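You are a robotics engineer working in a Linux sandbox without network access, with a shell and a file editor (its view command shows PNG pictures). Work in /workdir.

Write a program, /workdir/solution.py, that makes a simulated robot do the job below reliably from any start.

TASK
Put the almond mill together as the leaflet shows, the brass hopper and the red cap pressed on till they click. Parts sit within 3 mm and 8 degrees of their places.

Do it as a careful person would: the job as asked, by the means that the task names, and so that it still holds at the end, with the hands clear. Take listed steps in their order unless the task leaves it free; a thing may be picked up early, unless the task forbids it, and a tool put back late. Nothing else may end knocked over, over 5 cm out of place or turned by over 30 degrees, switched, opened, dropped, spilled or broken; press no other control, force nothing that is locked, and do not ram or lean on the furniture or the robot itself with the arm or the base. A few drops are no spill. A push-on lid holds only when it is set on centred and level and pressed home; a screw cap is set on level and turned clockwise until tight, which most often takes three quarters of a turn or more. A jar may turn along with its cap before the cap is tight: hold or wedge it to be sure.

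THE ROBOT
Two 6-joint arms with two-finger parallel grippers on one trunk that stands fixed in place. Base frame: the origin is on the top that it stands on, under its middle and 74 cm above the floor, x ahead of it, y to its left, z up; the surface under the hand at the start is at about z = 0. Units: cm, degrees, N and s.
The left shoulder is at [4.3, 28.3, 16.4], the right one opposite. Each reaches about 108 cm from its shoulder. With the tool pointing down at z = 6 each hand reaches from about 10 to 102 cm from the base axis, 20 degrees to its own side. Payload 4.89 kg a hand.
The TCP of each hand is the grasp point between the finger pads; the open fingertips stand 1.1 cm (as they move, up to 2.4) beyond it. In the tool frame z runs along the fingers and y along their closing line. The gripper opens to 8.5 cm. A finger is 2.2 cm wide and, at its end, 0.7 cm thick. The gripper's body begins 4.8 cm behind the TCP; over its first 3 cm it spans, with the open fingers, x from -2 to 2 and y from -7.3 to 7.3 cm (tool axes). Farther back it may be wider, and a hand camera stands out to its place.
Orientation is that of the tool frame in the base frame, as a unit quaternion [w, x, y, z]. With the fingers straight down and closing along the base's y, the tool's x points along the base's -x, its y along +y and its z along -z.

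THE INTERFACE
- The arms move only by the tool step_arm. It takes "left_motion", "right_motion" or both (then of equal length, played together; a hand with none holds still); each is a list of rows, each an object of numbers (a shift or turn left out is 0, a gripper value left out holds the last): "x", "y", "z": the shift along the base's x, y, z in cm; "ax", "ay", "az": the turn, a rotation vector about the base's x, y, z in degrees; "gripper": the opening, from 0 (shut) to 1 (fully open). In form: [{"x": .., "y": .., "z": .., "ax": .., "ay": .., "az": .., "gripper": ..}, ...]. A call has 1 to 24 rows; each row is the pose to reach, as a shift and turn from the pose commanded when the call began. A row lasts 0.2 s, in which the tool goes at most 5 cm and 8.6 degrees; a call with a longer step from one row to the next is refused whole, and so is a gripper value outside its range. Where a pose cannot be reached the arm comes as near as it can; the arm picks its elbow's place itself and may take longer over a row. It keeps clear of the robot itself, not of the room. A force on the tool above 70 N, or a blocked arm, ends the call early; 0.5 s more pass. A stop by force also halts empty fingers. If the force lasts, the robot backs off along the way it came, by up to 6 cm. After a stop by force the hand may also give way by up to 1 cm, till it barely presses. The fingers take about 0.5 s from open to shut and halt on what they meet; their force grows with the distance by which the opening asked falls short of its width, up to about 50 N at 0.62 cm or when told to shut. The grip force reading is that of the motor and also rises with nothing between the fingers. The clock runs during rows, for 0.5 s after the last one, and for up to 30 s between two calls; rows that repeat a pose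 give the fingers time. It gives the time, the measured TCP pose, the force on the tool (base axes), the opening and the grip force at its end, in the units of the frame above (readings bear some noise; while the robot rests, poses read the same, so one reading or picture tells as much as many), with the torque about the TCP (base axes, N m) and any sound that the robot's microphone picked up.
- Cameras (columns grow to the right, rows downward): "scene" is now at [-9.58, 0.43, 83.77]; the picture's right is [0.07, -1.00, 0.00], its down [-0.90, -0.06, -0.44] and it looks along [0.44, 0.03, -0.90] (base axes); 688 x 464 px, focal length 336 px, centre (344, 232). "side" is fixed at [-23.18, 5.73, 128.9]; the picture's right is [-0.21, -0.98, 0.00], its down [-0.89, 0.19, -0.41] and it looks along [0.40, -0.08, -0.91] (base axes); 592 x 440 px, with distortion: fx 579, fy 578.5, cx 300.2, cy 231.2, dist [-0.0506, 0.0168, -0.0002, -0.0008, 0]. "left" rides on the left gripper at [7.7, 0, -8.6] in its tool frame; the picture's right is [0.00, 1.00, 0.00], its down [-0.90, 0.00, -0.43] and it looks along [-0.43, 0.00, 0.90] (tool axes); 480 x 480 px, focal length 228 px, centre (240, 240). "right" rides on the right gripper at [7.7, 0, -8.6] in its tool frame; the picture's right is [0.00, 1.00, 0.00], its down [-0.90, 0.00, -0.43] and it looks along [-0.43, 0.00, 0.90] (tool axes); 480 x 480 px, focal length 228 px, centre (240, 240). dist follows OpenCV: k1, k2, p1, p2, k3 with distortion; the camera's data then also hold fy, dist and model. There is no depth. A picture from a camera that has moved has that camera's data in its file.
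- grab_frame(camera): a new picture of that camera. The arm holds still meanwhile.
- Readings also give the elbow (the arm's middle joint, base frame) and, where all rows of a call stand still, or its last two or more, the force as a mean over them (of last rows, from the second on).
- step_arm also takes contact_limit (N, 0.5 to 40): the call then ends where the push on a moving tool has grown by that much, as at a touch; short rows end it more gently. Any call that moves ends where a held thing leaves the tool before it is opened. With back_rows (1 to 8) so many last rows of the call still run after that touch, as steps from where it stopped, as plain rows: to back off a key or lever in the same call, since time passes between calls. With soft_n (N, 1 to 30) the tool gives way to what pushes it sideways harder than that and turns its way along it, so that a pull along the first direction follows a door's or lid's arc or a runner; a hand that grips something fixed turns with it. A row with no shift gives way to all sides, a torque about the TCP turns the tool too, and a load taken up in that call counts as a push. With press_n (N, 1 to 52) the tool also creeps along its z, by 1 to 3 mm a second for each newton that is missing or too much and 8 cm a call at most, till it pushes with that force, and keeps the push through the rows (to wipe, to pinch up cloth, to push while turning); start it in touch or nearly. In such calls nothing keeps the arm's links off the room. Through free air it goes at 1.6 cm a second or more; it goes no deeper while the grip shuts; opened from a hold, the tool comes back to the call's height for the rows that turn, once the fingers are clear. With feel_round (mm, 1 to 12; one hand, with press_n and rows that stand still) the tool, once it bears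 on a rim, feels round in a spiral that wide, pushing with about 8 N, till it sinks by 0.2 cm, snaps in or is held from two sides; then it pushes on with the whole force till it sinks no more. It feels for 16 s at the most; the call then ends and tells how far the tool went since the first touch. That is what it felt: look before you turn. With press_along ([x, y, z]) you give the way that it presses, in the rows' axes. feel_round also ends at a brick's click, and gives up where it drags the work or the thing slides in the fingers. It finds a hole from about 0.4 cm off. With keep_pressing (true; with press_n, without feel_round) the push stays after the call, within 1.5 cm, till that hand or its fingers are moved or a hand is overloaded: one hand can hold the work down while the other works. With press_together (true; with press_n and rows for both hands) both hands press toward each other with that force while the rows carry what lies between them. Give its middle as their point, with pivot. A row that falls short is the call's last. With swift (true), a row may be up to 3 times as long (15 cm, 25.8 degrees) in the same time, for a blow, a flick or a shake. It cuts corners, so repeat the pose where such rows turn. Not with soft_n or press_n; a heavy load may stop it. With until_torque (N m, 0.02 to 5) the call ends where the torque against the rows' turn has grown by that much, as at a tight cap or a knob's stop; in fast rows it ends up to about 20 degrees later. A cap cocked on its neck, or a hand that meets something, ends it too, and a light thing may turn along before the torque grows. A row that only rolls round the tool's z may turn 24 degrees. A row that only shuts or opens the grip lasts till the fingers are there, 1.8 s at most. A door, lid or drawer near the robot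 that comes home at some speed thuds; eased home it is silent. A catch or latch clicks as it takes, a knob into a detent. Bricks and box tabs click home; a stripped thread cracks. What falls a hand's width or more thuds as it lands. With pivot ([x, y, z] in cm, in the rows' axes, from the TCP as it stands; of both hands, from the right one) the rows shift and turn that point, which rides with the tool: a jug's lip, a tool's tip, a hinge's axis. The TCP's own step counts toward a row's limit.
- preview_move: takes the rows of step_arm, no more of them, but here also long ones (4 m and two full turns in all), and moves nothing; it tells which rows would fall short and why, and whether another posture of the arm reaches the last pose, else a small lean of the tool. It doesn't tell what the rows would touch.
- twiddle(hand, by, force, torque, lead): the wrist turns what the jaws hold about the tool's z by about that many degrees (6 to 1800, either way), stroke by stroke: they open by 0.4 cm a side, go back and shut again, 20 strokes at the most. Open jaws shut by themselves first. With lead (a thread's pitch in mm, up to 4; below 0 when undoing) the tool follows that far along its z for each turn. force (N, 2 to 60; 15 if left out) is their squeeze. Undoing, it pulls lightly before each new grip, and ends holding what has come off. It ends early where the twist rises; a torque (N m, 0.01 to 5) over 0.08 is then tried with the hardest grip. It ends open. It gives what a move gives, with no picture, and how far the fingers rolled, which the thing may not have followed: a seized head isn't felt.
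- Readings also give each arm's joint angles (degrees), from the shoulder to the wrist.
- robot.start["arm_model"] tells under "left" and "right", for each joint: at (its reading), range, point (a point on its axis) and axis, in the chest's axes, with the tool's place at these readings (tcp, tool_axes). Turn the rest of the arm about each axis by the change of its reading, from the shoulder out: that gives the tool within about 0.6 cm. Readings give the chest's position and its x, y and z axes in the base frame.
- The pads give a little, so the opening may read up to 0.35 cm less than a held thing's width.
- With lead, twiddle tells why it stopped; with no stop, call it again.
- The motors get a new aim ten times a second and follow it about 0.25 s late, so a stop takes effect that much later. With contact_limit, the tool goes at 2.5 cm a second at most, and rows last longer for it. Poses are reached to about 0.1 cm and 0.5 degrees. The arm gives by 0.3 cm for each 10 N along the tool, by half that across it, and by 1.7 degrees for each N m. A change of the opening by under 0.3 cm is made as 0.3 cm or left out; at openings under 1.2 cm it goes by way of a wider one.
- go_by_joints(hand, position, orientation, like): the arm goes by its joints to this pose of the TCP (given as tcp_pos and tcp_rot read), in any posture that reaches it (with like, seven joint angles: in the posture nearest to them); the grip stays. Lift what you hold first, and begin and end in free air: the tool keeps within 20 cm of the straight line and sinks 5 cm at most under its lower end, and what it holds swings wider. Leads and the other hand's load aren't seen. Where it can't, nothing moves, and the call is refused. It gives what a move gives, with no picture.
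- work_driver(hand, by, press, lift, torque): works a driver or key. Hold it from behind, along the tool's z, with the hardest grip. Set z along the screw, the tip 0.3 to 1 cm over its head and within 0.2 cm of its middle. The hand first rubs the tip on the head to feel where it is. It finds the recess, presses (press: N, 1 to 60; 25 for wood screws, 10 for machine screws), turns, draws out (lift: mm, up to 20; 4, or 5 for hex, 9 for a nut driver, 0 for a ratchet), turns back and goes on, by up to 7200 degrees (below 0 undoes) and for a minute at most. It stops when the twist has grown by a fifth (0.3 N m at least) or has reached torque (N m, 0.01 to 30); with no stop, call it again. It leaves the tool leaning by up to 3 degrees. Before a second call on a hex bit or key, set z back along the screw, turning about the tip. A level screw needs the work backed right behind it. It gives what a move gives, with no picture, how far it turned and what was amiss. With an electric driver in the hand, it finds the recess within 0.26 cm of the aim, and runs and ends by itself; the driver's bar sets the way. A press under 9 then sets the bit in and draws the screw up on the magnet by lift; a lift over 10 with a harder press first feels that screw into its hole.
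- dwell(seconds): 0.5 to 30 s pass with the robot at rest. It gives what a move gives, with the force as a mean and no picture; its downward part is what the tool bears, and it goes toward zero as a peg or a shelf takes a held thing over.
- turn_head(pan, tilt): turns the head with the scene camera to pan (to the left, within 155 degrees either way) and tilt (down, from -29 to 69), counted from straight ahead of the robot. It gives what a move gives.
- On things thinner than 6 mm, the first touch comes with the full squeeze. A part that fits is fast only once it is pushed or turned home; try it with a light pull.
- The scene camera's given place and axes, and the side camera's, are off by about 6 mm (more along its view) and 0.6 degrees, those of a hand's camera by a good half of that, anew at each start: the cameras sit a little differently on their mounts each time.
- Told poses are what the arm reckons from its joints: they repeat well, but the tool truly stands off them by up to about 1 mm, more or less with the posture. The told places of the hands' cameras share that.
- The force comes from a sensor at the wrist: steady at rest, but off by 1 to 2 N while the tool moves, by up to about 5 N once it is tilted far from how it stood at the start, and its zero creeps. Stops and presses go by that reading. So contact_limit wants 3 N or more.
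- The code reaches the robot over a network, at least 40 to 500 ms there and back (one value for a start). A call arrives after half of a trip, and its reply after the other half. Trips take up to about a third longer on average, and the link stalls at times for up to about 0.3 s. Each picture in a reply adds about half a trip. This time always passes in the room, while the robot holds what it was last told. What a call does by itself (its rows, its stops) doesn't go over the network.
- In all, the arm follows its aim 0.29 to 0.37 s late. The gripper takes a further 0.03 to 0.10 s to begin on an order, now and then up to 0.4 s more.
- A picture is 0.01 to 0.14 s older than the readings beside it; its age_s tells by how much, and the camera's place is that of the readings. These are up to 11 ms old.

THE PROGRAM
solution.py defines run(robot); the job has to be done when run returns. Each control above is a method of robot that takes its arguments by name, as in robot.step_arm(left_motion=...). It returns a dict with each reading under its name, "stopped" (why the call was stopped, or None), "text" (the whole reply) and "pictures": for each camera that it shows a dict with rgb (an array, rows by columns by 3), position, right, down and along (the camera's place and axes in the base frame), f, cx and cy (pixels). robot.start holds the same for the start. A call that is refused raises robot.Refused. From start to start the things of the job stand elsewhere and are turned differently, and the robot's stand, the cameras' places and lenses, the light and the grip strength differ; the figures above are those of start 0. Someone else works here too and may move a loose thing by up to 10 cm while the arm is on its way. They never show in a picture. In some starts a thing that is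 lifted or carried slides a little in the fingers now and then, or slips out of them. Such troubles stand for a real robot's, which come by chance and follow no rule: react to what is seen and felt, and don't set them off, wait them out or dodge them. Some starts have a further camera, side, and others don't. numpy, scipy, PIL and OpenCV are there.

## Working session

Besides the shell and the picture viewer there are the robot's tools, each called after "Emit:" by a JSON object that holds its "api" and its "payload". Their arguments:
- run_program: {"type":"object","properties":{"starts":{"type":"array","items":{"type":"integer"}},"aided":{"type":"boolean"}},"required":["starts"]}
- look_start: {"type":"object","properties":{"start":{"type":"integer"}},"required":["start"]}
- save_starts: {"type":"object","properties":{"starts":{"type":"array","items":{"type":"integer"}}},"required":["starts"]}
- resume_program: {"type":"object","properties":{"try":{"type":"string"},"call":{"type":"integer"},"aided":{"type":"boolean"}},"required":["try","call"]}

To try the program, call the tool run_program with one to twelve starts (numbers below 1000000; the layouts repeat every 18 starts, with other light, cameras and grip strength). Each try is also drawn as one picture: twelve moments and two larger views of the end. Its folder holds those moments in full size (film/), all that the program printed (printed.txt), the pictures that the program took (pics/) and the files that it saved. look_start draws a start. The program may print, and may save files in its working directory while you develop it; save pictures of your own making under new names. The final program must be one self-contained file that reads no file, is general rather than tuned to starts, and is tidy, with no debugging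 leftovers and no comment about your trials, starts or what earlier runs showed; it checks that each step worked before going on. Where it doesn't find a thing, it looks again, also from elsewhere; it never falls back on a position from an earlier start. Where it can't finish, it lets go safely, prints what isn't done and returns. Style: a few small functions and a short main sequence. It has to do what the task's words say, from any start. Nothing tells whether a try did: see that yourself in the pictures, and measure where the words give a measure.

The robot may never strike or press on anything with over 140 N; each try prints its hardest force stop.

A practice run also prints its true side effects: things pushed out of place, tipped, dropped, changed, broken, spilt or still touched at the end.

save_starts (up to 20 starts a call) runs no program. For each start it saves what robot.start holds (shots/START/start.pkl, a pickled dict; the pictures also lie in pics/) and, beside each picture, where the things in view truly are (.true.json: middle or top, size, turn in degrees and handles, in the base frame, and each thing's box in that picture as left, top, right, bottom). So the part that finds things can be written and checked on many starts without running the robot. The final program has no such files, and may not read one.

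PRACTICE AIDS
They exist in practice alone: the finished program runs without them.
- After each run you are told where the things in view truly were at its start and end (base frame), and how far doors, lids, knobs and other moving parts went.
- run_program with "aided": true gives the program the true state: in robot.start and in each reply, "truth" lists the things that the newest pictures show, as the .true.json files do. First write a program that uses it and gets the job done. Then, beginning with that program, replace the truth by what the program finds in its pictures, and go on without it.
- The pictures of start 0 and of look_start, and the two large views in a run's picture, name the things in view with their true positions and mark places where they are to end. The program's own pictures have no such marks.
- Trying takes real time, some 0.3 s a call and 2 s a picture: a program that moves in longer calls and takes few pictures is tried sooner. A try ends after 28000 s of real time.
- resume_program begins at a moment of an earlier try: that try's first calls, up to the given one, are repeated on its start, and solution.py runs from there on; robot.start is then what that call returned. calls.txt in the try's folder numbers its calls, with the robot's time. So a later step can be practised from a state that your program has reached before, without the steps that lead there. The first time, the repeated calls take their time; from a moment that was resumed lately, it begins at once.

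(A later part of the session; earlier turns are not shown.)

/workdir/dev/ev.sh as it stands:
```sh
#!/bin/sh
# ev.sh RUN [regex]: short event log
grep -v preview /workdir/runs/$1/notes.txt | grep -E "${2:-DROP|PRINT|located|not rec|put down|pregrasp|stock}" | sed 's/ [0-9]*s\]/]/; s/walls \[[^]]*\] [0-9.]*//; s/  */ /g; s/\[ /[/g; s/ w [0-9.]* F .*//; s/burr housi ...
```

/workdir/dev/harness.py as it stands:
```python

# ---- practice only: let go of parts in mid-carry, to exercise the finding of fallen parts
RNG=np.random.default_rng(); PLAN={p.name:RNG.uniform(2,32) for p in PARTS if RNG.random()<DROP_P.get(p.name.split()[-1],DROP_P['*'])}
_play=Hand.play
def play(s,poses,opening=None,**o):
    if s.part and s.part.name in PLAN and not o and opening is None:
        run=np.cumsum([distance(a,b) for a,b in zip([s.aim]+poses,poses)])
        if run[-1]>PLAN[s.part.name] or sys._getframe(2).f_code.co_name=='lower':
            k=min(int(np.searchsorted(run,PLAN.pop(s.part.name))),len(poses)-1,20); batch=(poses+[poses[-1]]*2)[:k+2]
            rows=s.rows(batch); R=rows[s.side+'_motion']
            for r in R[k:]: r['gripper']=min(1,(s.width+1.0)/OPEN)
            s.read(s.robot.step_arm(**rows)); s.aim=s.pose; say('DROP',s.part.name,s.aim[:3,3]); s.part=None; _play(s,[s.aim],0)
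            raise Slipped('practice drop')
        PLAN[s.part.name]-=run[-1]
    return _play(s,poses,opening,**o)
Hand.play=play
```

```bash
cd /workdir && cat build.sh && wc -l src/* && dev/ev.sh 019_start12 | head -150
```

```text
#!/bin/sh
cd /workdir
if [ "$1" = final ]; then cat src/[a-g]_*.py | grep -v '# DEV' > solution.py
else cat src/[a-g]_*.py dev/logger.py | grep -v '^from [a-g]_.*# DEV' > solution.py
  if [ "$1" = drop ]; then echo "DROP_P=$2" >> solution.py; cat dev/harness.py >> solution.py; fi
fi
python3 -c "import solution" && wc -l solution.py
  232 src/a_geometry.py
  119 src/b_models.py
  290 src/c_vision.py
  143 src/e_hand.py
  317 src/f_bench.py
  313 src/g_job.py
 1414 total
[29] stock cup 0.42 housing 0.74 burr 0.76 spindle 0.61 hopper 0.59 lid 0.74 crank 0.67 cap 0.73 grip 0.77
[33] located cup v14 sup 0.42 at [26.7 30.4 3.7] err [0.01 0.06 -0.05] tilt 0/0 dyaw -1
[36] pre cup v15 sup 0.45 lean 0 yaw 15 tcp [0.35 -0. 4.05] open 8.2 handle 0
[42] DROP cup [31.71 21.83 10.99]
[43] PRINT cup: practice drop
[48] not recognised cup v17 sup 0.25 at [30.3 21.6 4. ] err [1.57 -5.19 0.18] tilt 93/0 dyaw 3
[56] stock cup 0.43 housing 0.75 burr 0.77 spindle 0.59 hopper 0.70 lid 0.00 crank 0.63 cap 0.72 grip 0.00
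[63] located cup v23 sup 0.43 at [28.8 26.9 3.8] err [0.07 0.11 -0.05] tilt 0/0 dyaw -0
[66] pre cup v24 sup 0.50 lean 0 yaw 13 tcp [0. 0. 4.05] open 8.2 handle 0
[85] located cup v28 sup 0.60 at [39.5 -4.9 4. ] err [0.1 0.06 -0. ] tilt 0/0 dyaw 0
[89] located housing v30 sup 0.74 at [26.1 20.1 2.2] err [0.09 0.04 -0.06] tilt 0/0 dyaw 0
[92] pre housing v31 sup 0.71 lean 0 yaw -7 tcp [0. 0. 3.61] open 7.4 handle 0
[98] DROP housing [40.61 2.76 12.31]
[99] PRINT housing: practice drop
[103] not recognised housing v33 sup 0.32 at [43.6 0.4 3. ] err [-3.15 -3.11 1.69] tilt 101/180 dyaw 64
[111] stock housing 0.64 burr 0.73 spindle 0.58 hopper 0.64 lid 0.00 crank 0.64 cap 0.71 grip 0.00
[115] located housing v39 sup 0.69 at [46.8 3.6 1.2] err [0.11 0.1 -0.05] tilt 180/180 dyaw -74
[118] pre housing v40 sup 0.74 lean 150 yaw 48 tcp [0. 0.22 -0.03] open 8.2 handle 1
[125] put down at [31.05 19.46 4.35] tool tilt 55 part 95
[131] not recognised housing v42 sup 0.33 at [29.1 18. 1.2] err [0.6 0.03 -1.12] tilt 5/0 dyaw -10
[139] stock housing 0.76 burr 0.71 spindle 0.57 hopper 0.66 lid 0.00 crank 0.62 cap 0.71 grip 0.00
[143] located housing v48 sup 0.74 at [28.6 18. 2.3] err [0.09 0.04 -0.04] tilt 0/0 dyaw -0
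[146] pre housing v49 sup 0.69 lean 0 yaw -15 tcp [-0. 0. 3.61] open 7.4 handle 0
[164] located housing v53 sup 0.79 at [39.4 -4.9 7.2] err [0.01 0.12 -0.01] tilt 0/0 dyaw -0
[168] located ring v55 sup 0.81 at [34.7 8. 1.8] err [0.07 0.1 -0.02] tilt 21/21 dyaw 1
[172] pre ring v56 sup 0.76 lean 0 yaw 2 tcp [0. 0. 3.68] open 6.1 handle 0
[190] located ring v60 sup 0.74 at [39.5 -4.9 8.3] err [0.06 0.11 0.03] tilt 0/0 dyaw -0
[194] located spindle v62 sup 0.60 at [42.7 17.2 6.6] err [0.03 0.1 -0.01] tilt 0/0 dyaw 2
[197] pre spindle v63 sup 0.49 lean 0 yaw -14 tcp [0. 0. 8.15] open 3.4 handle 0
[202] DROP spindle [43.35 11.27 14.3 ]
[203] PRINT spindle: practice drop
[208] located spindle v65 sup 0.55 at [42.2 12.8 6.4] err [0.03 0.11 -0.21] tilt 0/0 dyaw -5
[211] pre spindle v66 sup 0.47 lean 0 yaw -3 tcp [-0. -0. 8.15] open 3.4 handle 0
[229] located spindle v70 sup 0.52 at [39.4 -4.8 11.4] err [0.08 0.05 0.04] tilt 0/0 dyaw -4
[234] located hopper v72 sup 0.65 at [44.8 -31.1 3.8] err [0.08 0.01 -0.27] tilt 0/0
[237] pre hopper v73 sup 0.63 lean 0 yaw 7 tcp [0. 0. 4.67] open 8.1 handle 0
[242] DROP hopper [45.19 -4.22 23.63]
[243] PRINT hopper: practice drop
[247] not recognised hopper v75 sup 0.34 at [45.5 -4.1 5.7] err [-2.02 7.63 2.86] tilt 93/90
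[255] stock hopper 0.69 lid 0.72 crank 0.68 cap 0.66 grip 0.76
[259] located hopper v81 sup 0.75 at [47.6 -11.7 2.8] err [0.06 0.01 0.05] tilt 90/90
[262] pre hopper v82 sup 0.64 lean 50 yaw 18 tcp [1.67 0.45 4.1 ] open 8.1 handle 1
[270] put down at [23.5 -1.13 4.15] tool tilt 50 part 0
[276] located hopper v84 sup 0.68 at [22. -2. 3.1] err [0.09 0.02 -0.02] tilt 180/180
[279] pre hopper v85 sup 0.62 lean 130 yaw 9 tcp [-0.78 -0.45 2.35] open 8.1 handle 1
[287] put down at [22. -1.29 3.68] tool tilt 40 part 90
[294] located hopper v87 sup 0.71 at [21.3 -2. 2.8] err [0.05 0.14 -0.07] tilt 90/90
[297] pre hopper v88 sup 0.69 lean 40 yaw 88 tcp [-0. 0.28 4.77] open 8.1 handle 0
[304] put down at [22.27 0. 4.98] tool tilt 40 part 0
[310] located hopper v90 sup 0.66 at [22. 0.1 3.1] err [0.65 2.17 0.2 ] tilt 180/90
[314] pre hopper v91 sup 0.60 lean 130 yaw -19 tcp [0. -0.9 2.35] open 8.1 handle 1
[322] put down at [22. -0.71 3.74] tool tilt 40 part 90
[328] located hopper v93 sup 0.70 at [21.8 0.2 2.8] err [0.1 0.07 -0.06] tilt 90/90
[333] pre hopper v94 sup 0.74 lean 40 yaw 100 tcp [-0. -0.57 5.24] open 8.1 handle 0
[340] put down at [21.43 2. 5.37] tool tilt 40 part 0
[346] located hopper v96 sup 0.70 at [22. 2. 3.1] err [0.04 0.04 0.01] tilt 0/0
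[349] pre hopper v97 sup 0.67 lean 0 yaw -10 tcp [0. 0. 4.67] open 8.1 handle 0
[367] located hopper v101 sup 0.73 at [39.4 -4.8 10.4] err [0.09 0.07 -0.05] tilt 0/0
[380] located lid v103 sup 0.72 at [24.2 -29.9 1.8] err [0.09 -0.03 0.09] tilt 20/20
[385] pre lid v104 sup 0.72 lean 30 yaw 1 tcp [0.86 0. 3.79] open 4.6 handle 0
[393] put down at [42.86 -28. 4.81] tool tilt 30 part 0
[399] located lid v106 sup 0.80 at [42. -28. 2.] err [0.05 -0.07 0.01] tilt 0/0
[402] pre lid v107 sup 0.73 lean 0 yaw 13 tcp [0. -0. 3.66] open 4.6 handle 0
[421] located lid v111 sup 0.73 at [39.4 -5. 13.8] err [0.05 -0.04 0.03] tilt 0/0
[425] located crank v113 sup 0.67 at [25. -16.2 2.2] err [0.05 0.01 0.09] tilt 7/6 dyaw 0
[436] pre crank v116 sup 0.55 lean 0 yaw -64 tcp [0. 0. 2.68] open 4.4 handle 0
[455] located crank v120 sup 0.66 at [43.1 -4.4 16.5] err [0.02 -0.01 0.09] tilt 5/5 dyaw 0
[459] located cap v122 sup 0.76 at [35.5 -20.5 1.8] err [0.06 -0.02 -0.04] tilt 0/0
[468] pre cap v125 sup 0.64 lean 0 yaw 14 tcp [-0. 0. 2.74] open 4.2 handle 0
[474] DROP cap [38.78 -14.84 19.28]
[475] PRINT cap: practice drop
[480] not recognised cap v127 sup 0.25 at [36.9 -12.4 3.7] err [1.47 8.08 1.86] tilt 89/0
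[488] stock cap 0.74 grip 0.77
[492] located cap v133 sup 0.73 at [35.5 -20.5 1.8] err [0.09 -0.01 -0.05] tilt 0/0
[501] pre cap v136 sup 0.61 lean 0 yaw 13 tcp [0. 0. 2.74] open 4.2 handle 0
[523] located cap v141 sup 0.65 at [39.6 -4.9 17. ] err [0.07 -0.01 -0.04] tilt 0/1
[533] located grip v143 sup 0.72 at [31.3 -36.7 2.8] err [0.02 -0.06 0. ] tilt 0/0
[536] pre grip v144 sup 0.61 lean 0 yaw 8 tcp [0. -0. 3.7] open 5.0 handle 0
[565] located grip v151 sup 0.75 at [46.8 -3.9 17.5] err [0.14 -0.05 -0.02] tilt 0/3
[565] PRINT The mill is put together.
```

```bash
cd /workdir && cat src/a_geometry.py src/b_models.py
```

```text
"""Assemble the almond mill in the leaflet's order.

Every part has a small solid model. Its edges are fitted to the hand cameras' pictures to find the
part on the bench, in the fingers and on the mill. Units: cm, degrees, N. Poses are 4x4 matrices.
"""
import contextlib
import copy
import functools
import itertools
from dataclasses import dataclass

import cv2
import numpy as np
from scipy.linalg import block_diag
from scipy.spatial.transform import Rotation

UP = np.array([0.0, 0.0, 1.0])


# ---------------------------------------------------------------- poses

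def shift(x=0.0, y=0.0, z=0.0):
    pose = np.eye(4)
    pose[:3, 3] = x, y, z
    return pose


def turn(x=0.0, y=0.0, z=0.0):
    pose = np.eye(4)
    pose[:3, :3] = cv2.Rodrigues(np.radians(np.array([x, y, z], float)))[0]
    return pose


def inverse(pose):
    return np.linalg.inv(pose)


def apply(pose, points):
    return np.asarray(points) @ pose[:3, :3].T + pose[:3, 3]


def unit(vectors):
    return vectors / (np.linalg.norm(vectors, axis=-1, keepdims=True) + 1e-12)


def nudged(pose, step):
    """The pose shifted by step[:3] and turned about its own origin by step[3:], in outer axes."""
    result = turn(*step[3:]) @ pose
    result[:3, 3] = pose[:3, 3] + step[:3]
    return result


def step_between(start, end):
    rotation = Rotation.from_matrix(end[:3, :3] @ start[:3, :3].T)
    return np.r_[end[:3, 3] - start[:3, 3], rotation.as_rotvec(degrees=True)]


def raised(pose, height):
    return shift(z=height) @ pose


def distance(a, b):
    return np.linalg.norm(a[:3, 3] - b[:3, 3])


def tilt_of(pose):
    return np.degrees(np.arccos(np.clip(pose[2, 2], -1, 1)))


def tilt_between(a, b):
    return tilt_of(inverse(a) @ b)


def levelled(pose):
    """The pose turned the shortest way until its z points up."""
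    return nudged(pose, np.r_[0, 0, 0, unit(np.cross(pose[:3, 2], UP) + [1e-9, 0, 0]) * tilt_of(pose)])


def yaw_of(pose):
    level = levelled(pose)
    return np.degrees(np.arctan2(level[1, 0], level[0, 0]))


def wrap(angle, period=360):
    return (angle + period / 2) % period - period / 2


# ---------------------------------------------------------------- solid models

def resample(line, spacing):
    """Evenly spaced points of a polyline, with its direction at each."""
    steps = np.diff(line, axis=0)
    run = np.r_[0, np.cumsum(np.linalg.norm(steps, axis=1))]
    count = max(1, round(run[-1] / spacing))
    at = (np.arange(count) + 0.5) * run[-1] / count
    index = np.searchsorted(run, at) - 1
    directions = unit(steps[index])
    return line[index] + directions * (at - run[index])[:, None], directions


class Solid:
    """An upright rectangular core, or a hexagon, grown by the radii of a (z, radius) profile."""
    AZIMUTHS = np.radians(np.arange(2.5, 360, 5))
    NORMALS = np.c_[np.cos(AZIMUTHS), np.sin(AZIMUTHS)]

    def __init__(self, *profile, core=(0, 0), at=(0, 0), hexagon=False, cut=False):
        self.profile = np.array(profile, float)
        self.slopes = unit(np.diff(self.profile, axis=0))
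        self.core, self.at, self.hexagon, self.cut = core, at, hexagon, cut

    def depth(self, points):
        """How far the points lie inside; below zero outside."""
        x = np.abs(points[..., 0] - self.at[0]) - self.core[0]
        y = np.abs(points[..., 1] - self.at[1]) - self.core[1]
        if self.hexagon:
            radius = np.maximum(x, 0.5 * x + 0.866 * y)
        else:
            radius = np.sqrt(np.maximum(x, 0) ** 2 + np.maximum(y, 0) ** 2) + np.minimum(np.maximum(x, y), 0)
        z, (heights, radii) = points[..., 2], self.profile.T
        return np.minimum(np.interp(z, heights, radii) - radius, np.minimum(z - heights[0], heights[-1] - z))

    def ring(self, z, radius):
        if self.hexagon:
            corner = (self.AZIMUTHS // (np.pi / 3) + 0.5) * np.pi / 3
            flat = np.c_[np.cos(corner), np.sin(corner)] * radius / 0.866
        else:
            flat = np.sign(self.NORMALS) * self.core + radius * self.NORMALS
        return np.c_[flat + self.at, np.full(len(flat), z)]

    def creases(self, spacing):
        """Rows of point and direction along the rims."""
        sharp = np.r_[True, (self.slopes[1:] * self.slopes[:-1]).sum(1) < 0.8, True]
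        rings = [self.ring(*node) for node in self.profile[sharp]]
        return np.vstack([np.hstack(resample(np.vstack([ring, ring[:1]]), spacing)) for ring in rings])

    def seams(self, spacing):
        """Rows of a point on the side wall and the outward normals of the two facets that meet there."""
        def normals(slope, aside=0.0):
            angles = self.AZIMUTHS + np.radians(aside)
            return np.c_[np.cos(angles) * slope[0], np.sin(angles) * slope[0], np.full(len(angles), -slope[1])]

        upright = [np.c_[self.ring(*node), normals(slope, -2.5), normals(slope, 2.5)]
                   for node, slope in zip(*resample(self.profile, spacing))]
        level = [np.c_[self.ring(*node), normals(below), normals(above)]
                 for node, below, above in zip(self.profile[1:], self.slopes, self.slopes[1:]) if below @ above >= 0.8]
        return np.vstack(upright + level)


def disc(z0, z1, radius, **options):
    return Solid((z0, radius), (z1, radius), **options)


def block(z0, z1, half_x, half_y, corner=0.01, **options):
    return disc(z0, z1, corner, core=(half_x - corner, half_y - corner), **options)


class Shape:
    """Solids added and cut in turn, with the edges that a camera can see of them."""

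    def __init__(self, tint, *solids, period=0, spacing=0.3, clear=False):
        self.solids, self.period, self.clear, self.tint, self.seen = solids, period, clear, tint, {}
        creases = np.vstack([solid.creases(spacing) for solid in solids])
        angles = np.radians(np.arange(15, 360, 30))[:, None, None]
        around = np.cos(angles) * np.cross(creases[:, 3:], UP) + np.sin(angles) * UP
        self.creases = creases[(self.depth(creases[:, :3] + 0.02 * around) > 0).sum(0) % 6 != 0]
        seams = np.vstack([solid.seams(spacing) for solid in solids if not solid.cut])
        self.seams = seams[np.abs(self.depth(seams[:, :3])) < 0.01].reshape(-1, 3, 3).swapaxes(0, 1)
        self.points = np.vstack([self.creases[:, :3], self.seams[0, ::5]])
        self.low, self.high = self.points.min(0), self.points.max(0)
        self.middle, self.size = (self.low + self.high) / 2, np.linalg.norm(self.high - self.low)
        scatter = np.random.default_rng(0).uniform(self.low, self.high, (30000, 3))
        self.body, self.centre = scatter[self.depth(scatter) > 0.06][:40], scatter[self.depth(scatter) > 0].mean(0)

    def depth(self, points):
        depth = self.solids[0].depth(points)
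        for solid in self.solids[1:]:
            depth = np.minimum(depth, -solid.depth(points)) if solid.cut else np.maximum(depth, solid.depth(points))
        return depth

    def toppled(self, pose):
        """The pose turned about the centre of mass as the shape would topple on a flat top."""
        pose, leans = pose @ shift(*self.centre), np.pad(Solid.NORMALS, [(1, 0), (0, 1)])
        for step in np.radians([4] * 24 + [1] * 6 + [0.2] * 6):
            ups = unit(UP + step * leans)
            up = ups[(ups @ pose[:3, :3] @ (self.points - self.centre).T).min(1).argmax()]
            pose = nudged(pose, np.r_[0, 0, 0, np.degrees(np.cross(up, UP))])
        return pose @ shift(*-self.centre)

    def hides(self, points, eye):
        """Which of the points this shape hides from the eye (all in the shape's frame)."""
        hidden = np.zeros(len(points), bool)
        rays = unit(eye - points)
        nearest = ((self.middle - points) * rays).sum(1)
        near = np.linalg.norm(points + rays * nearest[:, None] - self.middle, axis=1) < self.size / 2
        if near.any() and not self.clear:
            run = np.maximum(nearest[near] + np.linspace(-0.5, 0.5, 48)[:, None] * self.size, 0.1)
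            hidden[near] = self.depth(points[near] + run[..., None] * rays[near]).max(0) > 0.012
        return hidden

    def edges(self, eye):
        """Points and directions of the rims and outlines seen from the eye."""
        points, one, other = self.seams
        outline = ((eye - points) * one).sum(1) * ((eye - points) * other).sum(1) < 0
        edges = np.vstack([self.creases, np.c_[points[outline], unit(np.cross(one[outline], other[outline]))]])
        edges = edges[~self.hides(edges[:, :3], eye)]
        return edges[:, :3], edges[:, 3:]

    def sketches(self, eyes):
        """A few of the edges for each eye, as rows of point and direction."""
        keys = list(map(tuple, np.round(unit(eyes - self.middle) * 4).tolist()))
        for key in set(keys) - set(self.seen):
            edges = np.hstack(self.edges(self.middle + unit(np.array(key)) * (20 + self.size)))
            self.seen[key] = edges[np.linspace(0, len(edges) - 1, 80).astype(int)]
        return np.array([self.seen[key] for key in keys])


class Group:
    """Shapes at fixed poses to each other, fitted as one."""
    clear = False

    def __init__(self, members):
        self.members = members

    def edges(self, eye):
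        found = []
        for shape, pose in self.members:
            points, directions = shape.edges(apply(inverse(pose), eye))
            found.append(np.c_[apply(pose, points), directions @ pose[:3, :3].T])
        edges = np.vstack(found)
        for shape, pose in self.members:
            edges = edges[~shape.hides(apply(inverse(pose), edges[:, :3]), apply(inverse(pose), eye))]
        return edges[:, :3], edges[:, 3:]
from a_geometry import *  # DEV


# Tints are ranges of log(red / green), log(green / blue) and log(green), measured against the grey gripper.
ANY = (-9, -9, -9), (9, 9, 9)
RED = (0.45, -0.3, -9), (9, 0.3, 9)
WOOD = (0.12, 0.2, 0.5), (0.28, 0.48, 9)
BRASS = (0.1, 0.52, -9), (0.9, 9, 9)
BROWN = (0.24, 0.04, -9), (0.52, 0.45, 1.1)
STEEL = (-0.015, -0.15, 0.2), (0.13, 0.15, 9)
BLACK = (-0.04, -0.15, -9), (0.1, 0.0, 1.5)
SMOKE = (-0.02, 0.025, 0.6), (0.22, 0.32, 9)
PAPER = (-0.01, -0.05, 0.9), (0.1, 0.13, 9)

FOOT = Shape(RED, block(0, 1.1, 6, 6, 1.5), block(1.1, 2.7, 5.25, 5.25, 1.4), block(1.2, 2.7, 3, 3, cut=True),
             period=90, spacing=0.6)
CUP = Shape(SMOKE, block(0, 5.5, 2.9, 2.9, 0.3), block(0.35, 5.5, 2.6, 2.6, cut=True), period=90, clear=True)
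HOUSING = Shape(STEEL, block(0, 0.8, 2.5, 2.5, 0.3), block(0.8, 1.3, 2.9, 2.9, 0.5), disc(1.3, 2.5, 2.49),
                disc(1.3, 2.5, 1.93, hexagon=True, cut=True), disc(0, 1.3, 1.7, cut=True),
                block(0, 1.3, 1.8, 0.3), disc(0, 1.3, 0.92), disc(0, 1.3, 0.58, cut=True), period=180)
RING = Shape(STEEL, disc(0, 2.2, 1.85, hexagon=True), disc(0, 2.2, 1.38, cut=True), period=60, spacing=0.2)
SQUARE_AND_STUD = block(8.9, 10.1, 0.335, 0.335), Solid((10.1, 0.3), (10.71, 0.3), (10.8, 0.21))
SPINDLE = Shape(ANY, disc(0, 8.9, 0.5), Solid((1.2, 1.23), (3.2, 0.73)), *SQUARE_AND_STUD, period=90, spacing=0.2)
SPINDLE_TOP = Shape(ANY, disc(8.8, 8.9, 0.49), *SQUARE_AND_STUD, spacing=0.05)
HOPPER = Shape(BRASS, disc(0, 6.2, 2.85), disc(0, 2.3, 2.6, cut=True),
               Solid((2.3, 1.45), (3.8, 2.6), (6.2, 2.6), cut=True))
LID = Shape(BLACK, disc(0, 0.6, 2.5), Solid((0.6, 2.85), (0.9, 2.85), (1.15, 1.09)), disc(1.15, 2, 1.09),
            disc(0, 0.6, 2.2, cut=True), disc(0.6, 2, 0.58, cut=True), spacing=0.25)
CRANK = Shape(STEEL, disc(0, 1.2, 1), block(0.8, 1.2, 3.6, 0.6, at=(3.6, 0)), disc(0.8, 1.2, 0.9, at=(7.2, 0)),
              disc(1.2, 3.6, 0.35, at=(7.2, 0)), block(0, 1.2, 0.4, 0.4, cut=True), period=360, spacing=0.25)
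CAP = Shape(RED, Solid((0, 0.88), (1.25, 0.88), (1.5, 0.7)), disc(0, 1, 0.37, cut=True), spacing=0.12)
GRIP = Shape(BROWN, Solid((0, 0.8), (1.4, 1.25), (2.6, 1.3), (3.1, 1.18), (3.35, 0.93), (3.52, 0.55), (3.6, 0.01)),
             disc(0, 2.6, 0.47, cut=True), spacing=0.1)
PARTS_BOARD = Shape(WOOD, block(0, 1, 12, 11.5, 1.5), disc(1, 2.4, 1.1, at=(6, -5.5)),
                    disc(1.2, 2.4, 0.65, at=(6, -5.5), cut=True), period=360, spacing=1)
CRANK_BOARD = Shape(WOOD, block(0, 1, 12, 11.5, 1.5), block(1, 1.8, 1.25, 0.6, at=(-6, -4)),
                    disc(1, 1.9, 0.25, at=(0, -0.5)), disc(1, 1.9, 0.35, at=(5.5, -6)), period=360, spacing=1)
LEAFLET = Shape(PAPER, block(-0.3, 0, 15.2, 21), period=180, spacing=1.5)
BOARDS = PARTS_BOARD, CRANK_BOARD


@dataclass(eq=False)
class Handle:
    """A place at which the fingers can close on a part: along the pose's x, turned in steps about its z."""
    pose: np.ndarray
    width: float
    bites: tuple  # how far the fingertips may reach past the place, best first
    step: int = 15


def by_ends(length):
    return Handle(shift(z=length / 2) @ turn(y=90), length, (0.6, 0.2), 180)


@dataclass(eq=False)
class Part:
    name: str
    shape: Shape
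    base: Shape  # what it sits on
    seat: np.ndarray  # its pose on the base
    key: int  # the step of the turns at which it fits there
    entry: float  # the height above the seat at which it can first snag
    guided: float  # the height from which it slides home by itself
    handles: list  # the first serves to put it on, the others only to move it or turn it over
    sag: float = 0  # how far it tips on its seat under its own weight


PARTS = [
    Part("catch cup", CUP, FOOT, shift(z=1.2), 90, 1.5, 1.25,
         [Handle(shift(z=4.5), 5.8, (2.4, 1.5, 0.8), 90), Handle(shift(z=2.75), 5.8, (0.8, 0, -0.8), 90)]),
    Part("burr housing", HOUSING, CUP, shift(z=4.7), 90, 0.8, 0.3,
         [Handle(shift(z=1.95), 4.98, (0.45, 0.1)), Handle(shift(z=1.05), 5.8, (0.9, 0.4, 0), 90), by_ends(2.5)]),
    Part("ring burr", RING, HOUSING, shift(z=1.3), 60, 1.2, 0.4,
         [Handle(shift(z=1.8), 3.7, (0.42, 0.1), 60), Handle(shift(z=1.1) @ turn(z=30), 4.27, (0.8, 0.3), 60),
          by_ends(2.2)]),
    Part("burr spindle", SPINDLE, HOUSING, shift(z=0.1), 15, 3.4, 0.6,
         [Handle(shift(z=6), 1.0, (0.3, 0.1, 0)), Handle(shift(z=4.8), 1.0, (0.6, 0.3)),
          Handle(shift(z=2.2), 2.4, (0.6, 0.3, 0.1))]),
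    Part("hopper", HOPPER, HOUSING, shift(z=1.3), 15, 1.2, 0.5,
         [Handle(shift(z=5.1), 5.7, (2.4, 1.5, 0.8)), Handle(shift(z=3.1), 5.7, (0.8, 0, -0.8)), by_ends(6.2)]),
    Part("hopper lid", LID, HOPPER, shift(z=5.6), 15, 4.0, 0.3,
         [Handle(shift(z=1.6), 2.18, (0.36, 0.1)), Handle(shift(z=0.75), 5.7, (0.6, 0.2)), by_ends(2)]),
    Part("mill crank", CRANK, SPINDLE, shift(z=8.9), 90, 1.9, 0.3,
         [Handle(shift(z=0.7), 2.0, (0.45, 0.15)), Handle(shift(7.2, 0, 2.7), 0.76, (0.6, 0.25, -0.1))], 3),
    Part("spindle cap", CAP, SPINDLE, shift(z=10.1), 15, 0.7, 0.35,
         [Handle(shift(z=0.75), 1.76, (0.45, 0.2, -0.1)), by_ends(1.5)]),
    Part("wooden grip", GRIP, CRANK, shift(7.2, 0, 1.2), 15, 2.4, 1.2,
         [Handle(shift(z=2.2), 2.58, (0.9, 0.4, 0)), by_ends(3.6)]),
]
CLICKING = {HOPPER, CAP}
PRESS_OPENINGS = {HOPPER: 4.35, LID: 2.8, CAP: 0}


def tip_reach(width):
    """How far the fingertips stand beyond the TCP at this opening."""
    return np.sqrt(5.75 ** 2 - (width / 2 - 0.55) ** 2) - 3.3


def gripper_blocks(width):
    """The gripper as convex blocks in the tool frame, each as its 2 x 2 x 2 corners."""
    y, tip = width / 2, tip_reach(width)
    sections = [((tip, 1.1, y, y + 0.75), (tip - 1.2, 1.1, y, y + 1.35)),
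                ((tip - 1.2, 1.1, y, y + 1.35), (tip - 3.8, 1.1, y, y + 1.5)),
                ((tip - 3.8, 1.4, y, y + 1.7), (tip - 5.3, 1.4, y, y + 3.2)),
                ((tip - 3.9, 1.95, y + 0.2, y + 1.5), (-7.5, 1.95, 0.6, 2.4)),
                ((tip - 5.3, 1.4, y + 1.7, y + 3.2), (-9, 1.4, 4.2, 6.3 + width / 12)),
                ((-6.2, 2, 0, 3.5), (-9, 3.75, 0, 4.2))]
    return np.array([[[[(x, side * across, z) for x in (-half, half)] for across in span] for z, half, *span in pair]
                     for pair in sections for side in (1, -1)])


@functools.cache
def gripper_balls(width):
    """Balls that cover the gripper, its wrist and its camera, as centres in the tool frame and radii."""
    weights = [np.linspace([1, 0], [0, 1], count) for count in (4, 3, 5)]
    points = np.einsum("ai,bj,ck,nijkd->nabcd", *weights, gripper_blocks(width), optimize=True).reshape(-1, 3)
    margins = np.clip(0.1 * (tip_reach(width) - 3.5 - points[:, 2]), 0, 0.5)
    return (np.vstack([points, (0, 0, -11), (0, 0, -15), (0, 0, -20), (8, 0, -9.6), (5, 0, -12), (-5, 0, -12)]),
            np.r_[margins, 4.6, 5, 5, 2.8, 2.8, 3.4])
```

```bash
cd /workdir && cat src/c_vision.py src/e_hand.py
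```

```text
from b_models import *  # DEV


# ---------------------------------------------------------------- pictures

PADDING = 121


def camera_pose(picture):
    return np.vstack([np.c_[picture["right"], picture["down"], picture["along"], picture["position"]], [0, 0, 0, 1]])


def sample(image, pixels):
    pixels = pixels.astype(np.float32)
    return cv2.remap(image, pixels[..., 0], pixels[..., 1], cv2.INTER_CUBIC)


def slid_means(maps, layers, pixels, slides):
    """The mean of the padded maps over each row of pixels, for each slide of the whole row."""
    first, span = slides.min(0), np.ptp(slides, axis=0) + 1
    windows = np.lib.stride_tricks.sliding_window_view(maps, span[::-1], axis=(1, 2))
    corners = np.rint(pixels + first + PADDING).astype(int).clip(0, np.array(windows.shape[2:0:-1]) - 1)
    sums = np.array([windows[layer, row[:, 1], row[:, 0]].sum(0, dtype=np.int16)
                     for layer, row in zip(np.broadcast_to(layers, pixels.shape[:2]), corners)])
    return sums[:, slides[:, 1] - first[1], slides[:, 0] - first[0]] / pixels.shape[1]


class View:
    """A picture with its camera's pose, its colour gradients and the mask of what the gripper leaves free."""
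    BINS = 12

    def __init__(self, picture, hand):
        rgb = np.ascontiguousarray(picture["rgb"])
        self.rgb = rgb  # DEV
        self.focal, self.centre = picture["f"], np.array([picture["cx"], picture["cy"]]) - 0.5
        self.tool = camera_pose(picture) @ inverse(hand.told_mount)
        self.place(hand.mount)
        self.free, self.maps = np.pad(np.ones(np.subtract(rgb.shape[:2], 12), np.uint8), 6), {}
        for corners in gripper_blocks(hand.width):
            self.blot(self.free, apply(self.tool, corners.reshape(-1, 3)))
        lab = cv2.cvtColor(rgb.astype(np.float32) / 255, cv2.COLOR_RGB2Lab) * np.float32([1, 1.4, 1.4])
        lab = cv2.GaussianBlur(lab, (0, 0), 0.6)
        self.gx, self.gy = (cv2.Sobel(lab, -1, *order, scale=0.125) for order in ((1, 0), (0, 1)))
        self.noise = 0.05 + 2 * float(np.median((self.gx ** 2 + self.gy ** 2)[::3, ::3].sum(2)))
        red, green, blue = cv2.split(np.log(cv2.GaussianBlur(rgb, (0, 0), 1) + np.float32(3)))
        tints = np.dstack([red - green, green - blue, green])
        self.tints = tints - np.median(tints[self.free == 0], 0)

    def place(self, mount):
        self.mount, self.to_camera, self.eye = mount, inverse(self.tool @ mount), (self.tool @ mount)[:3, 3]

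    def in_tool_frame(self):
        view = copy.copy(self)
        view.tool = np.eye(4)
        view.place(self.mount)
        return view

    def past(self, shape, hold):
        """The same view with the held shape masked out."""
        view = copy.copy(self)
        view.free, view.maps = self.free.copy(), {}
        view.blot(view.free, apply(self.tool @ hold, shape.points))
        return view

    def project(self, points):
        local = apply(self.to_camera, points)
        return local[..., :2] / np.maximum(local[..., 2:], 0.3) * self.focal + self.centre

    def project_edges(self, points, directions):
        pixels = self.project(points)
        return pixels, unit(self.project(points + 0.05 * directions) - pixels)[..., ::-1] * [-1, 1]

    def bins(self, normals):
        return np.rint(np.arctan2(normals[..., 1], normals[..., 0]) * self.BINS / np.pi).astype(int) % self.BINS

    def cells(self, points):
        columns, rows = np.rint(self.project(points)).astype(int).T
        return rows.clip(0, self.free.shape[0] - 1), columns.clip(0, self.free.shape[1] - 1)

    def blot(self, mask, points):
        outline = cv2.convexHull(np.rint(self.project(points)).astype(np.int32))
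        cv2.polylines(cv2.fillConvexPoly(mask, outline, 0), [outline], True, 0, 4)

    def tinted(self, shape):
        return cv2.inRange(self.tints, *np.float64(shape.tint)) // 255

    def sees(self, points, others=()):
        seen = self.free[self.cells(points)] > 0
        for shape, pose in others:
            local = inverse(pose)
            seen &= ~shape.hides(apply(local, points), apply(local, self.eye))
        return seen

    def edges_of(self, shape, pose, others=()):
        points, directions = shape.edges(apply(inverse(pose), self.eye))
        seen = np.flatnonzero(self.sees(apply(pose, points), others))
        apart = np.unique(self.project(apply(pose, points[seen])) // 1.5 @ [1, 1000], return_index=True)[1]
        return points[seen[apart]], directions[seen[apart]]

    def edge_maps(self, tolerance):
        """For each edge direction, how much more such an edge shows near each pixel than in its surroundings."""
        if tolerance not in self.maps:
            rows, columns = np.mgrid[-3:4, -3:4]
            strength, layers = (self.gx ** 2 + self.gy ** 2).sum(2), []
            spread = cv2.getStructuringElement(cv2.MORPH_ELLIPSE, (2 * tolerance + 1,) * 2)
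            for angle in np.arange(self.BINS) * np.pi / self.BINS:
                cos, sin = float(np.cos(angle)), float(np.sin(angle))
                line = np.exp(-4 * (columns * cos + rows * sin) ** 2 - (rows ** 2 + columns ** 2) / 6)
                across = (cv2.filter2D(self.gx * cos + self.gy * sin, -1, line / line.sum()) ** 2).sum(2)
                purity = across / (cv2.filter2D(strength, -1, line / line.sum()) + 1e-6)
                quality = cv2.dilate(across / (across + self.noise) * purity ** 4 * self.free, spread)
                layers.append(cv2.GaussianBlur(quality, (0, 0), 0.7 * tolerance) - 0.8 * cv2.blur(quality, (41, 41)))
            self.maps[tolerance] = (np.array(layers) * 100).astype(np.int8)
        return self.maps[tolerance]

    def clues(self, shape, tolerance, others):
        """The edge maps and the map of the shape's tint, less what the other bodies account for."""
        maps, unexplained = self.edge_maps(tolerance).copy(), self.free.astype(np.int8)
        for other, pose in others:
            if other in BOARDS:
                points, directions = apply(pose, other.creases[:, :3]), other.creases[:, 3:] @ pose[:3, :3].T
                ends = np.stack([self.project(points + run * directions) for run in (-0.5, 0.5)], 1).astype(np.int32)
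                bins = self.bins(self.project_edges(points, directions)[1])
                for index, layer in enumerate(maps):
                    cv2.polylines(layer, list(ends[np.abs(wrap(bins - index, self.BINS)) <= 1]), False, 0, 7)
            else:
                self.blot(unexplained, apply(pose, other.points))
        return [np.pad(layers * unexplained, [(0,), (PADDING,), (PADDING,)]) for layers in (maps, self.tinted(shape)[None])]

    def rate(self, shape, poses, offsets, clues):
        """How well the clues show the shape at each of the poses, shifted by each of the small offsets."""
        rotations, origins = poses[:, :3, :3].swapaxes(1, 2), poses[:, None, :3, 3]
        sketches = shape.sketches(np.einsum("nij,nj->ni", rotations, self.eye - origins[:, 0]))
        pixels, normals = self.project_edges(sketches[..., :3] @ rotations + origins, sketches[..., 3:] @ rotations)
        middle = apply(poses[0], shape.middle)
        slides = np.rint(self.project(middle + offsets) - self.project(middle)).astype(int).clip(-60, 60)
        return (slid_means(clues[0], self.bins(normals), pixels, slides) / 100
                + 0.3 * slid_means(clues[1], 0, self.project(shape.body @ rotations + origins), slides))

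    def match(self, pose, edges, reach):
        """For each edge point: its normal, where along it the picture has an edge, and how good that is."""
        pixels, normals = self.project_edges(apply(pose, edges[0]), edges[1] @ pose[:3, :3].T)
        offsets = np.arange(-2 * reach - 0.5, 2 * reach + 0.6, 0.5)
        along = pixels[:, None] + offsets[:, None] * normals[:, None]
        gx, gy = sample(self.gx, along), sample(self.gy, along)
        across = ((gx * normals[:, :1, None] + gy * normals[:, 1:, None]) ** 2).sum(2)
        quality = across / (across + self.noise) * (across / ((gx ** 2 + gy ** 2).sum(2) + 1e-9)) ** 3
        before, here, after = across[:, :-2], across[:, 1:-1], across[:, 2:]
        peak = (here > before) & (here >= after)
        exact = offsets[1:-1] + peak * 0.25 * (after - before) / np.maximum(2 * here - before - after, 1e-9)
        quality = quality[:, 1:-1] * peak * np.exp(-0.5 * (exact / reach) ** 2)
        best = np.arange(len(pixels)), (quality * here ** 0.1).argmax(1)
        return normals, exact[best], quality[best]

    def equations(self, pose, edges, reach, pivot):
        """Weighted normal equations for a shift, and a turn about the pivot, that lay the edges on the picture's."""
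        if not len(edges[0]):
            return np.zeros((6, 6)), np.zeros(6)
        normals, misses, quality = self.match(pose, edges, reach)
        points = apply(pose, edges[0])
        pixels = self.project(points)
        slope = np.stack([((self.project(points + 0.01 * axis) - pixels) * normals).sum(1) / 0.01
                          for axis in np.eye(3)], 1)
        rows = np.c_[slope, np.radians(np.cross(points - pivot, slope))]
        return (rows.T * quality) @ rows, (rows.T * quality) @ misses


# ---------------------------------------------------------------- fitting models to pictures

LEAST_SUPPORT = {CUP: 0.33, RING: 0.5, HOUSING: 0.45, LID: 0.47}


def qualities(shape, pose, views, others=()):
    """How well the pictures bear out each visible edge point of the shape, from 0 to 1."""
    found = [np.zeros(6)]
    for view in views:
        edges = view.edges_of(shape, pose, others)
        if len(edges[0]):
            found.append(view.match(pose, edges, 1.0)[2])
    return np.concatenate(found)


def support(shape, pose, views, others=()):
    return qualities(shape, pose, views, others).mean()


def evidence(shape, pose, views, others=()):
    return (qualities(shape, pose, views, others) - (0.1 if shape.clear else 0.3)).sum()


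def clarity(shape, pose, views, others=()):
    return support(shape, pose, views, others) / LEAST_SUPPORT.get(shape, 0.4)


def shows(shape, pose, views, others=()):
    """Whether the pictures show the shape at this pose; without its tint, the edges must be the clearer."""
    body = apply(pose, shape.body)
    tints = np.concatenate([[0]] + [view.tinted(shape)[view.cells(body[view.sees(body, others)])] for view in views])
    return clarity(shape, pose, views, others) > (1 if tints.mean() > 0.3 else 1.4)


def stiffness(*slack):
    """The weight of a prior pose that may be off by these shifts and turns."""
    return np.diag(4 / np.square(slack, dtype=float))


LOOSE = stiffness(1, 1, 1, 20, 20, 20)
LEVEL = stiffness(1, 1, 0.1, 0.1, 0.1, 10)
STANDING = stiffness(1, 1, 0.02, 0.1, 0.1, 10)
SEATED = stiffness(0.1, 0.1, 0.02, 0.5, 0.5, 4)


def fit(shape, start, views, others=(), prior=LOOSE, reaches=(4, 2.5, 1.5, 1)):
    """The pose near the start at which the shape's edges lie best on those of the pictures."""
    pose = start
    for reach in reaches:
        edges = [view.edges_of(shape, pose, others) for view in views]
        for _ in range(4):
            terms = [view.equations(pose, seen, reach, pose[:3, 3]) for view, seen in zip(views, edges)]
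            matrices, sides = zip(*terms, (prior, prior @ step_between(pose, start)))
            pose = nudged(pose, 1.3 * np.linalg.solve(sum(matrices), sum(sides)))
    return pose


def best_fit(shape, starts, views, others=(), prior=LOOSE, reaches=(4, 2.5, 1.5, 1)):
    fits = [fit(shape, start, views, others, prior, reaches) for start in starts]
    return max(fits, key=lambda pose: evidence(shape, pose, views, others))


def orientations(shape, tilts, grain=100):
    """Orientations that cover the range of tilts, the finer the larger the shape is."""
    step, found = min(20.0, grain / shape.size), []
    for tilt in np.linspace(*tilts, round((tilts[1] - tilts[0]) / step) + 1):
        for azimuth in np.linspace(0, 360, int(360 * np.sin(np.radians(tilt)) / step) + 1, endpoint=False):
            lean = turn(z=azimuth) @ turn(x=tilt) @ turn(z=-azimuth)
            found += [lean @ turn(z=yaw) for yaw in np.linspace(0, shape.period, int(shape.period / step) + 1, False)]
    return np.array(found)


def resting(shape, rotations):
    """Those of the orientations in which the shape stands nearly upright or has its weight nearly as low as can be."""
    heights = -(rotations[:, 2, :3] @ (shape.points - shape.centre).T).min(1)
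    return rotations[(rotations[:, 2, 2] > 0.9) | (heights < heights.min() + 1.8)]


def search(shape, views, others, rotations, spots, radius=3.0, tolerance=1, heights=(0, 0.5, 1)):
    """Rough poses of the shape within the radius of the spots and its lowest point at the heights, best first."""
    poses = rotations @ shift(*-shape.middle)
    poses[:, 2, 3] = -(poses[:, 2, :3] @ shape.points.T).min(1) + heights[0]
    grid = np.arange(-radius, radius + 0.1, 0.25)
    offsets = np.array(list(itertools.product(grid, grid, np.subtract(heights, heights[0]))))
    clues = {view: view.clues(shape, tolerance, others) for view in views}

    def best_at(spot, count, stride=1):
        here = shift(*spot) @ poses[::stride]
        middle = apply(here[0], shape.middle)
        seeing = [view for view in views if view.sees(middle + offsets[::37]).mean() > 0.7]
        seeing = sorted(seeing, key=lambda view: np.linalg.norm(view.eye - middle))[:4]
        ratings = sum((view.rate(shape, here, offsets, clues[view]) for view in seeing), np.zeros((1, 1)))
        return [(-ratings[index].max() / (len(seeing) + 0.3), shift(*offsets[ratings[index].argmax()]) @ here[index])
                for index in np.argsort(-ratings.max(1))[:count]]

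    if len(spots) > 16:
        spots = sorted(spots, key=lambda spot: best_at(spot, 1, int(len(poses) ** 0.55) | 1)[0][0])[:16]
    found = [rated for spot in spots for rated in best_at(spot, max(2, 6 // len(spots)))]
    return [pose for _, pose in sorted(found, key=lambda rated: rated[0])]


def calibrate(hand, views, landmarks):
    """Find together how the hand's camera sits on its mount and where the flat-lying landmarks are."""
    size, flat = 6 + 6 * len(landmarks), stiffness(3, 3, 0.02, 0.05, 0.05, 5)
    starts, priors = [hand.told_mount, *landmarks.values()], [stiffness(*[0.5] * 6)] + [flat] * len(landmarks)
    poses = [hand.mount] + starts[1:]
    for reach in (8, 6, 4, 2.5, 1.5, 1, 1):
        edges = [(view, index, view.edges_of(shape, poses[index]))
                 for view in views for index, shape in enumerate(landmarks, 1)]
        for _ in range(3):
            matrix = block_diag(*priors)
            side = matrix @ np.concatenate([step_between(*pair) for pair in zip(poses, starts)])
            for view, index, seen in edges:
                link = np.eye(6, size, 6 * index)
                link[:3, 6 * index + 3:][:, :3] = np.radians(np.cross(np.eye(3), view.eye - poses[index][:3, 3])).T
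                link[:, :6] = -np.kron(np.eye(2), view.tool[:3, :3])
                terms = view.equations(poses[index], seen, reach, view.eye)
                matrix, side = matrix + link.T @ terms[0] @ link, side + link.T @ terms[1]
            poses = [nudged(*pair) for pair in zip(poses, np.linalg.solve(matrix, side).reshape(-1, 6))]
            for view in views:
                view.place(poses[0])
    hand.mount = poses[0]
    return dict(zip(landmarks, poses[1:]))
from c_vision import *  # DEV


# ---------------------------------------------------------------- hands

FINGERS_DOWN = turn(y=180)
OPEN = 8.5
UPPER_ARM, FOREARM, WRIST_LENGTH = 42.5, 39.2, 24.2


class Trouble(Exception):
    """A step did not work as planned."""


class Slipped(Trouble):
    """The held part left the fingers."""


class Bumped(Trouble):
    """The arm met something where the way seemed free."""


class Lost(Trouble):
    """A thing does not show in any picture."""


def tool_pose(position, yaw=0.0, pitch=0.0):
    return shift(*position) @ turn(z=yaw) @ turn(y=pitch) @ FINGERS_DOWN


def tool_path(start, end, fractions):
    """Tool poses on the straight way from start to end; the wrist never turns through its far side."""
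    first, last = (np.r_[pose[:3, 3], step_between(levelled(pose), pose)[3:], yaw_of(pose)]
                   for pose in (start @ FINGERS_DOWN, end @ FINGERS_DOWN))
    blends = [first + (last - first) * fraction for fraction in fractions]
    return [shift(*blend[:3]) @ turn(*blend[3:6]) @ turn(z=blend[6]) @ FINGERS_DOWN for blend in blends]


def tool_steps(start, end, stride, swing):
    """The way from start to end in steps of at most stride (cm) and swing (degrees)."""
    probes = tool_path(start, end, np.linspace(0, 1, 5))
    angle = 4 * max(np.linalg.norm(step_between(a, b)[3:]) for a, b in zip(probes, probes[1:]))
    count = int(max(distance(start, end) / stride, angle / swing)) + 1
    return tool_path(start, end, np.arange(1, count + 1) / count)


class Hand:
    """One arm with its gripper and camera, the part that it holds and that part's pose in the tool frame."""

    def __init__(self, robot, side):
        self.robot, self.side, self.sign, self.heard = robot, side, 1 if side == "left" else -1, ""
        self.read(robot.start)
        self.aim, self.part, self.hold = self.pose, None, None
        self.mount = self.told_mount = inverse(self.pose) @ camera_pose(robot.start["pictures"][side])
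        self.base = np.array(robot.start["arm_model"][side]["point"][0])
        self.rest = tool_pose([38, 40 * self.sign, 33])

    def read(self, reply):
        self.pose = shift(*reply[f"{self.side}_tcp_pos"])
        self.pose[:3, :3] = Rotation.from_quat(np.roll(reply[f"{self.side}_tcp_rot"], -1)).as_matrix()
        self.width, self.stopped = reply[f"{self.side}_grip_width"], reply["stopped"] or ""
        self.force = np.array(reply[f"{self.side}_wrist_force"])  # DEV
        self.heard += reply.get("heard") or ""

    def rows(self, poses, opening=None):
        grip = {} if opening is None else {"gripper": float(np.clip(opening / OPEN, 0, 1))}
        rows = [dict(zip(("x", "y", "z", "ax", "ay", "az"), step_between(self.aim, pose).tolist()), **grip)
                for pose in poses]
        return {f"{self.side}_motion": rows}

    def play(self, poses, opening=None, **options):
        """Go through the poses. True if nothing stopped the arm."""
        for first in range(0, len(poses), 24):
            batch, start = poses[first:first + 24], self.aim
            try:
                self.read(self.robot.step_arm(**self.rows(batch, opening), **options))
            except self.robot.Refused as refusal:
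                raise Trouble(f"a move was refused: {refusal}") from refusal
            self.aim = batch[-1]
            astray = np.abs(step_between(self.aim, self.pose) / [1, 1, 1, 4, 4, 4]).max() > 0.7
            if "row's line" in self.stopped and distance(start, self.aim) > 0.05:
                way, gone = step_between(start, self.aim)[:3], step_between(start, self.pose)[:3]
                self.aim = tool_path(start, self.aim, [gone @ way / (way @ way)])[0]
            elif self.stopped or astray or "press_n" in options:
                self.aim = self.pose
            if self.part and (self.width < 0.25 or "left the tool" in self.stopped):
                self.part = None
                raise Slipped("it slipped out of the fingers")
            if self.stopped or astray:
                return False
        return True

    def move(self, goal, opening=None, stride=3.5):
        """Go to the goal through free air, easing in at the end."""
        for _ in range(3):
            steps = [self.aim] + tool_steps(self.aim, goal, stride, 8)
            if self.play(steps[1:-1] + tool_path(steps[-2], goal, [0.75, 1, 1]), opening):
                self.aim = self.pose
                return
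            if self.stopped and "left the tool" not in self.stopped:
                raise Bumped(f"the {self.side} arm met something")
        raise Trouble(f"the {self.side} arm fell short of its goal")

    def feel(self, goal, limit=3.5, stride=0.12):
        """Go slowly toward the goal until something is touched. True if the goal was reached."""
        return self.play(tool_steps(self.aim, goal, stride, 3), contact_limit=limit)

    def grip(self, opening):
        self.play([self.aim], opening)

    def view(self):
        return View(self.robot.grab_frame(camera=self.side)["pictures"][self.side], self)

    def strain(self, tool):
        """How awkward the tool's orientation is for this arm; infinite if it is out of the question."""
        tilt, yaw = tilt_of(tool @ FINGERS_DOWN), -self.sign * yaw_of(tool @ FINGERS_DOWN)
        return tilt / 40 + abs(yaw - 10) / 100 if tilt < 57 and -105 < yaw < 135 else np.inf

    def reaches(self, *goals):
        poses = tool_steps(self.aim, goals[0], 200, 70) + list(goals[1:])
        try:
            return "short" not in self.robot.preview_move(**self.rows(poses))["text"]
        except self.robot.Refused:
            return False

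    def cramp(self, tool):
        """The shift that would take the wrist far enough from the arm's own base; zero if it is."""
        wrist = apply(tool, [0, 0, -WRIST_LENGTH]) - self.base
        return unit(wrist * [1, 1, 0]) * max(0, 30.2 - 0.22 * wrist[2] - np.hypot(*wrist[:2]))

    def balls(self, tool, width):
        """Centres and radii of balls that cover the gripper and the arm's joints at this tool pose."""
        wrist, shoulder = apply(tool, [0, 0, -WRIST_LENGTH]), self.base + 16.4 * UP
        x, y, _ = wrist - shoulder
        heading = np.arctan2(y, x) + self.sign * np.arcsin(13.3 / max(np.hypot(x, y), 13.3))
        across = np.array([-np.sin(heading), np.cos(heading), 0])
        knuckle = wrist + 10 * unit(np.cross(across, tool[:3, 2]))
        line = knuckle + 13.3 * self.sign * across - shoulder
        along = (line @ line + UPPER_ARM ** 2 - FOREARM ** 2) / (2 * np.linalg.norm(line))
        elbow = along * unit(line) + np.sqrt(max(UPPER_ARM ** 2 - along ** 2, 0)) * np.cross(unit(line), across)
        centres, radii = gripper_balls(round(width, 1))
        return (np.vstack([apply(tool, centres), wrist, knuckle, shoulder + line, shoulder + elbow]),
                np.r_[radii, 7, 7, 6.5, 6.5])
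```

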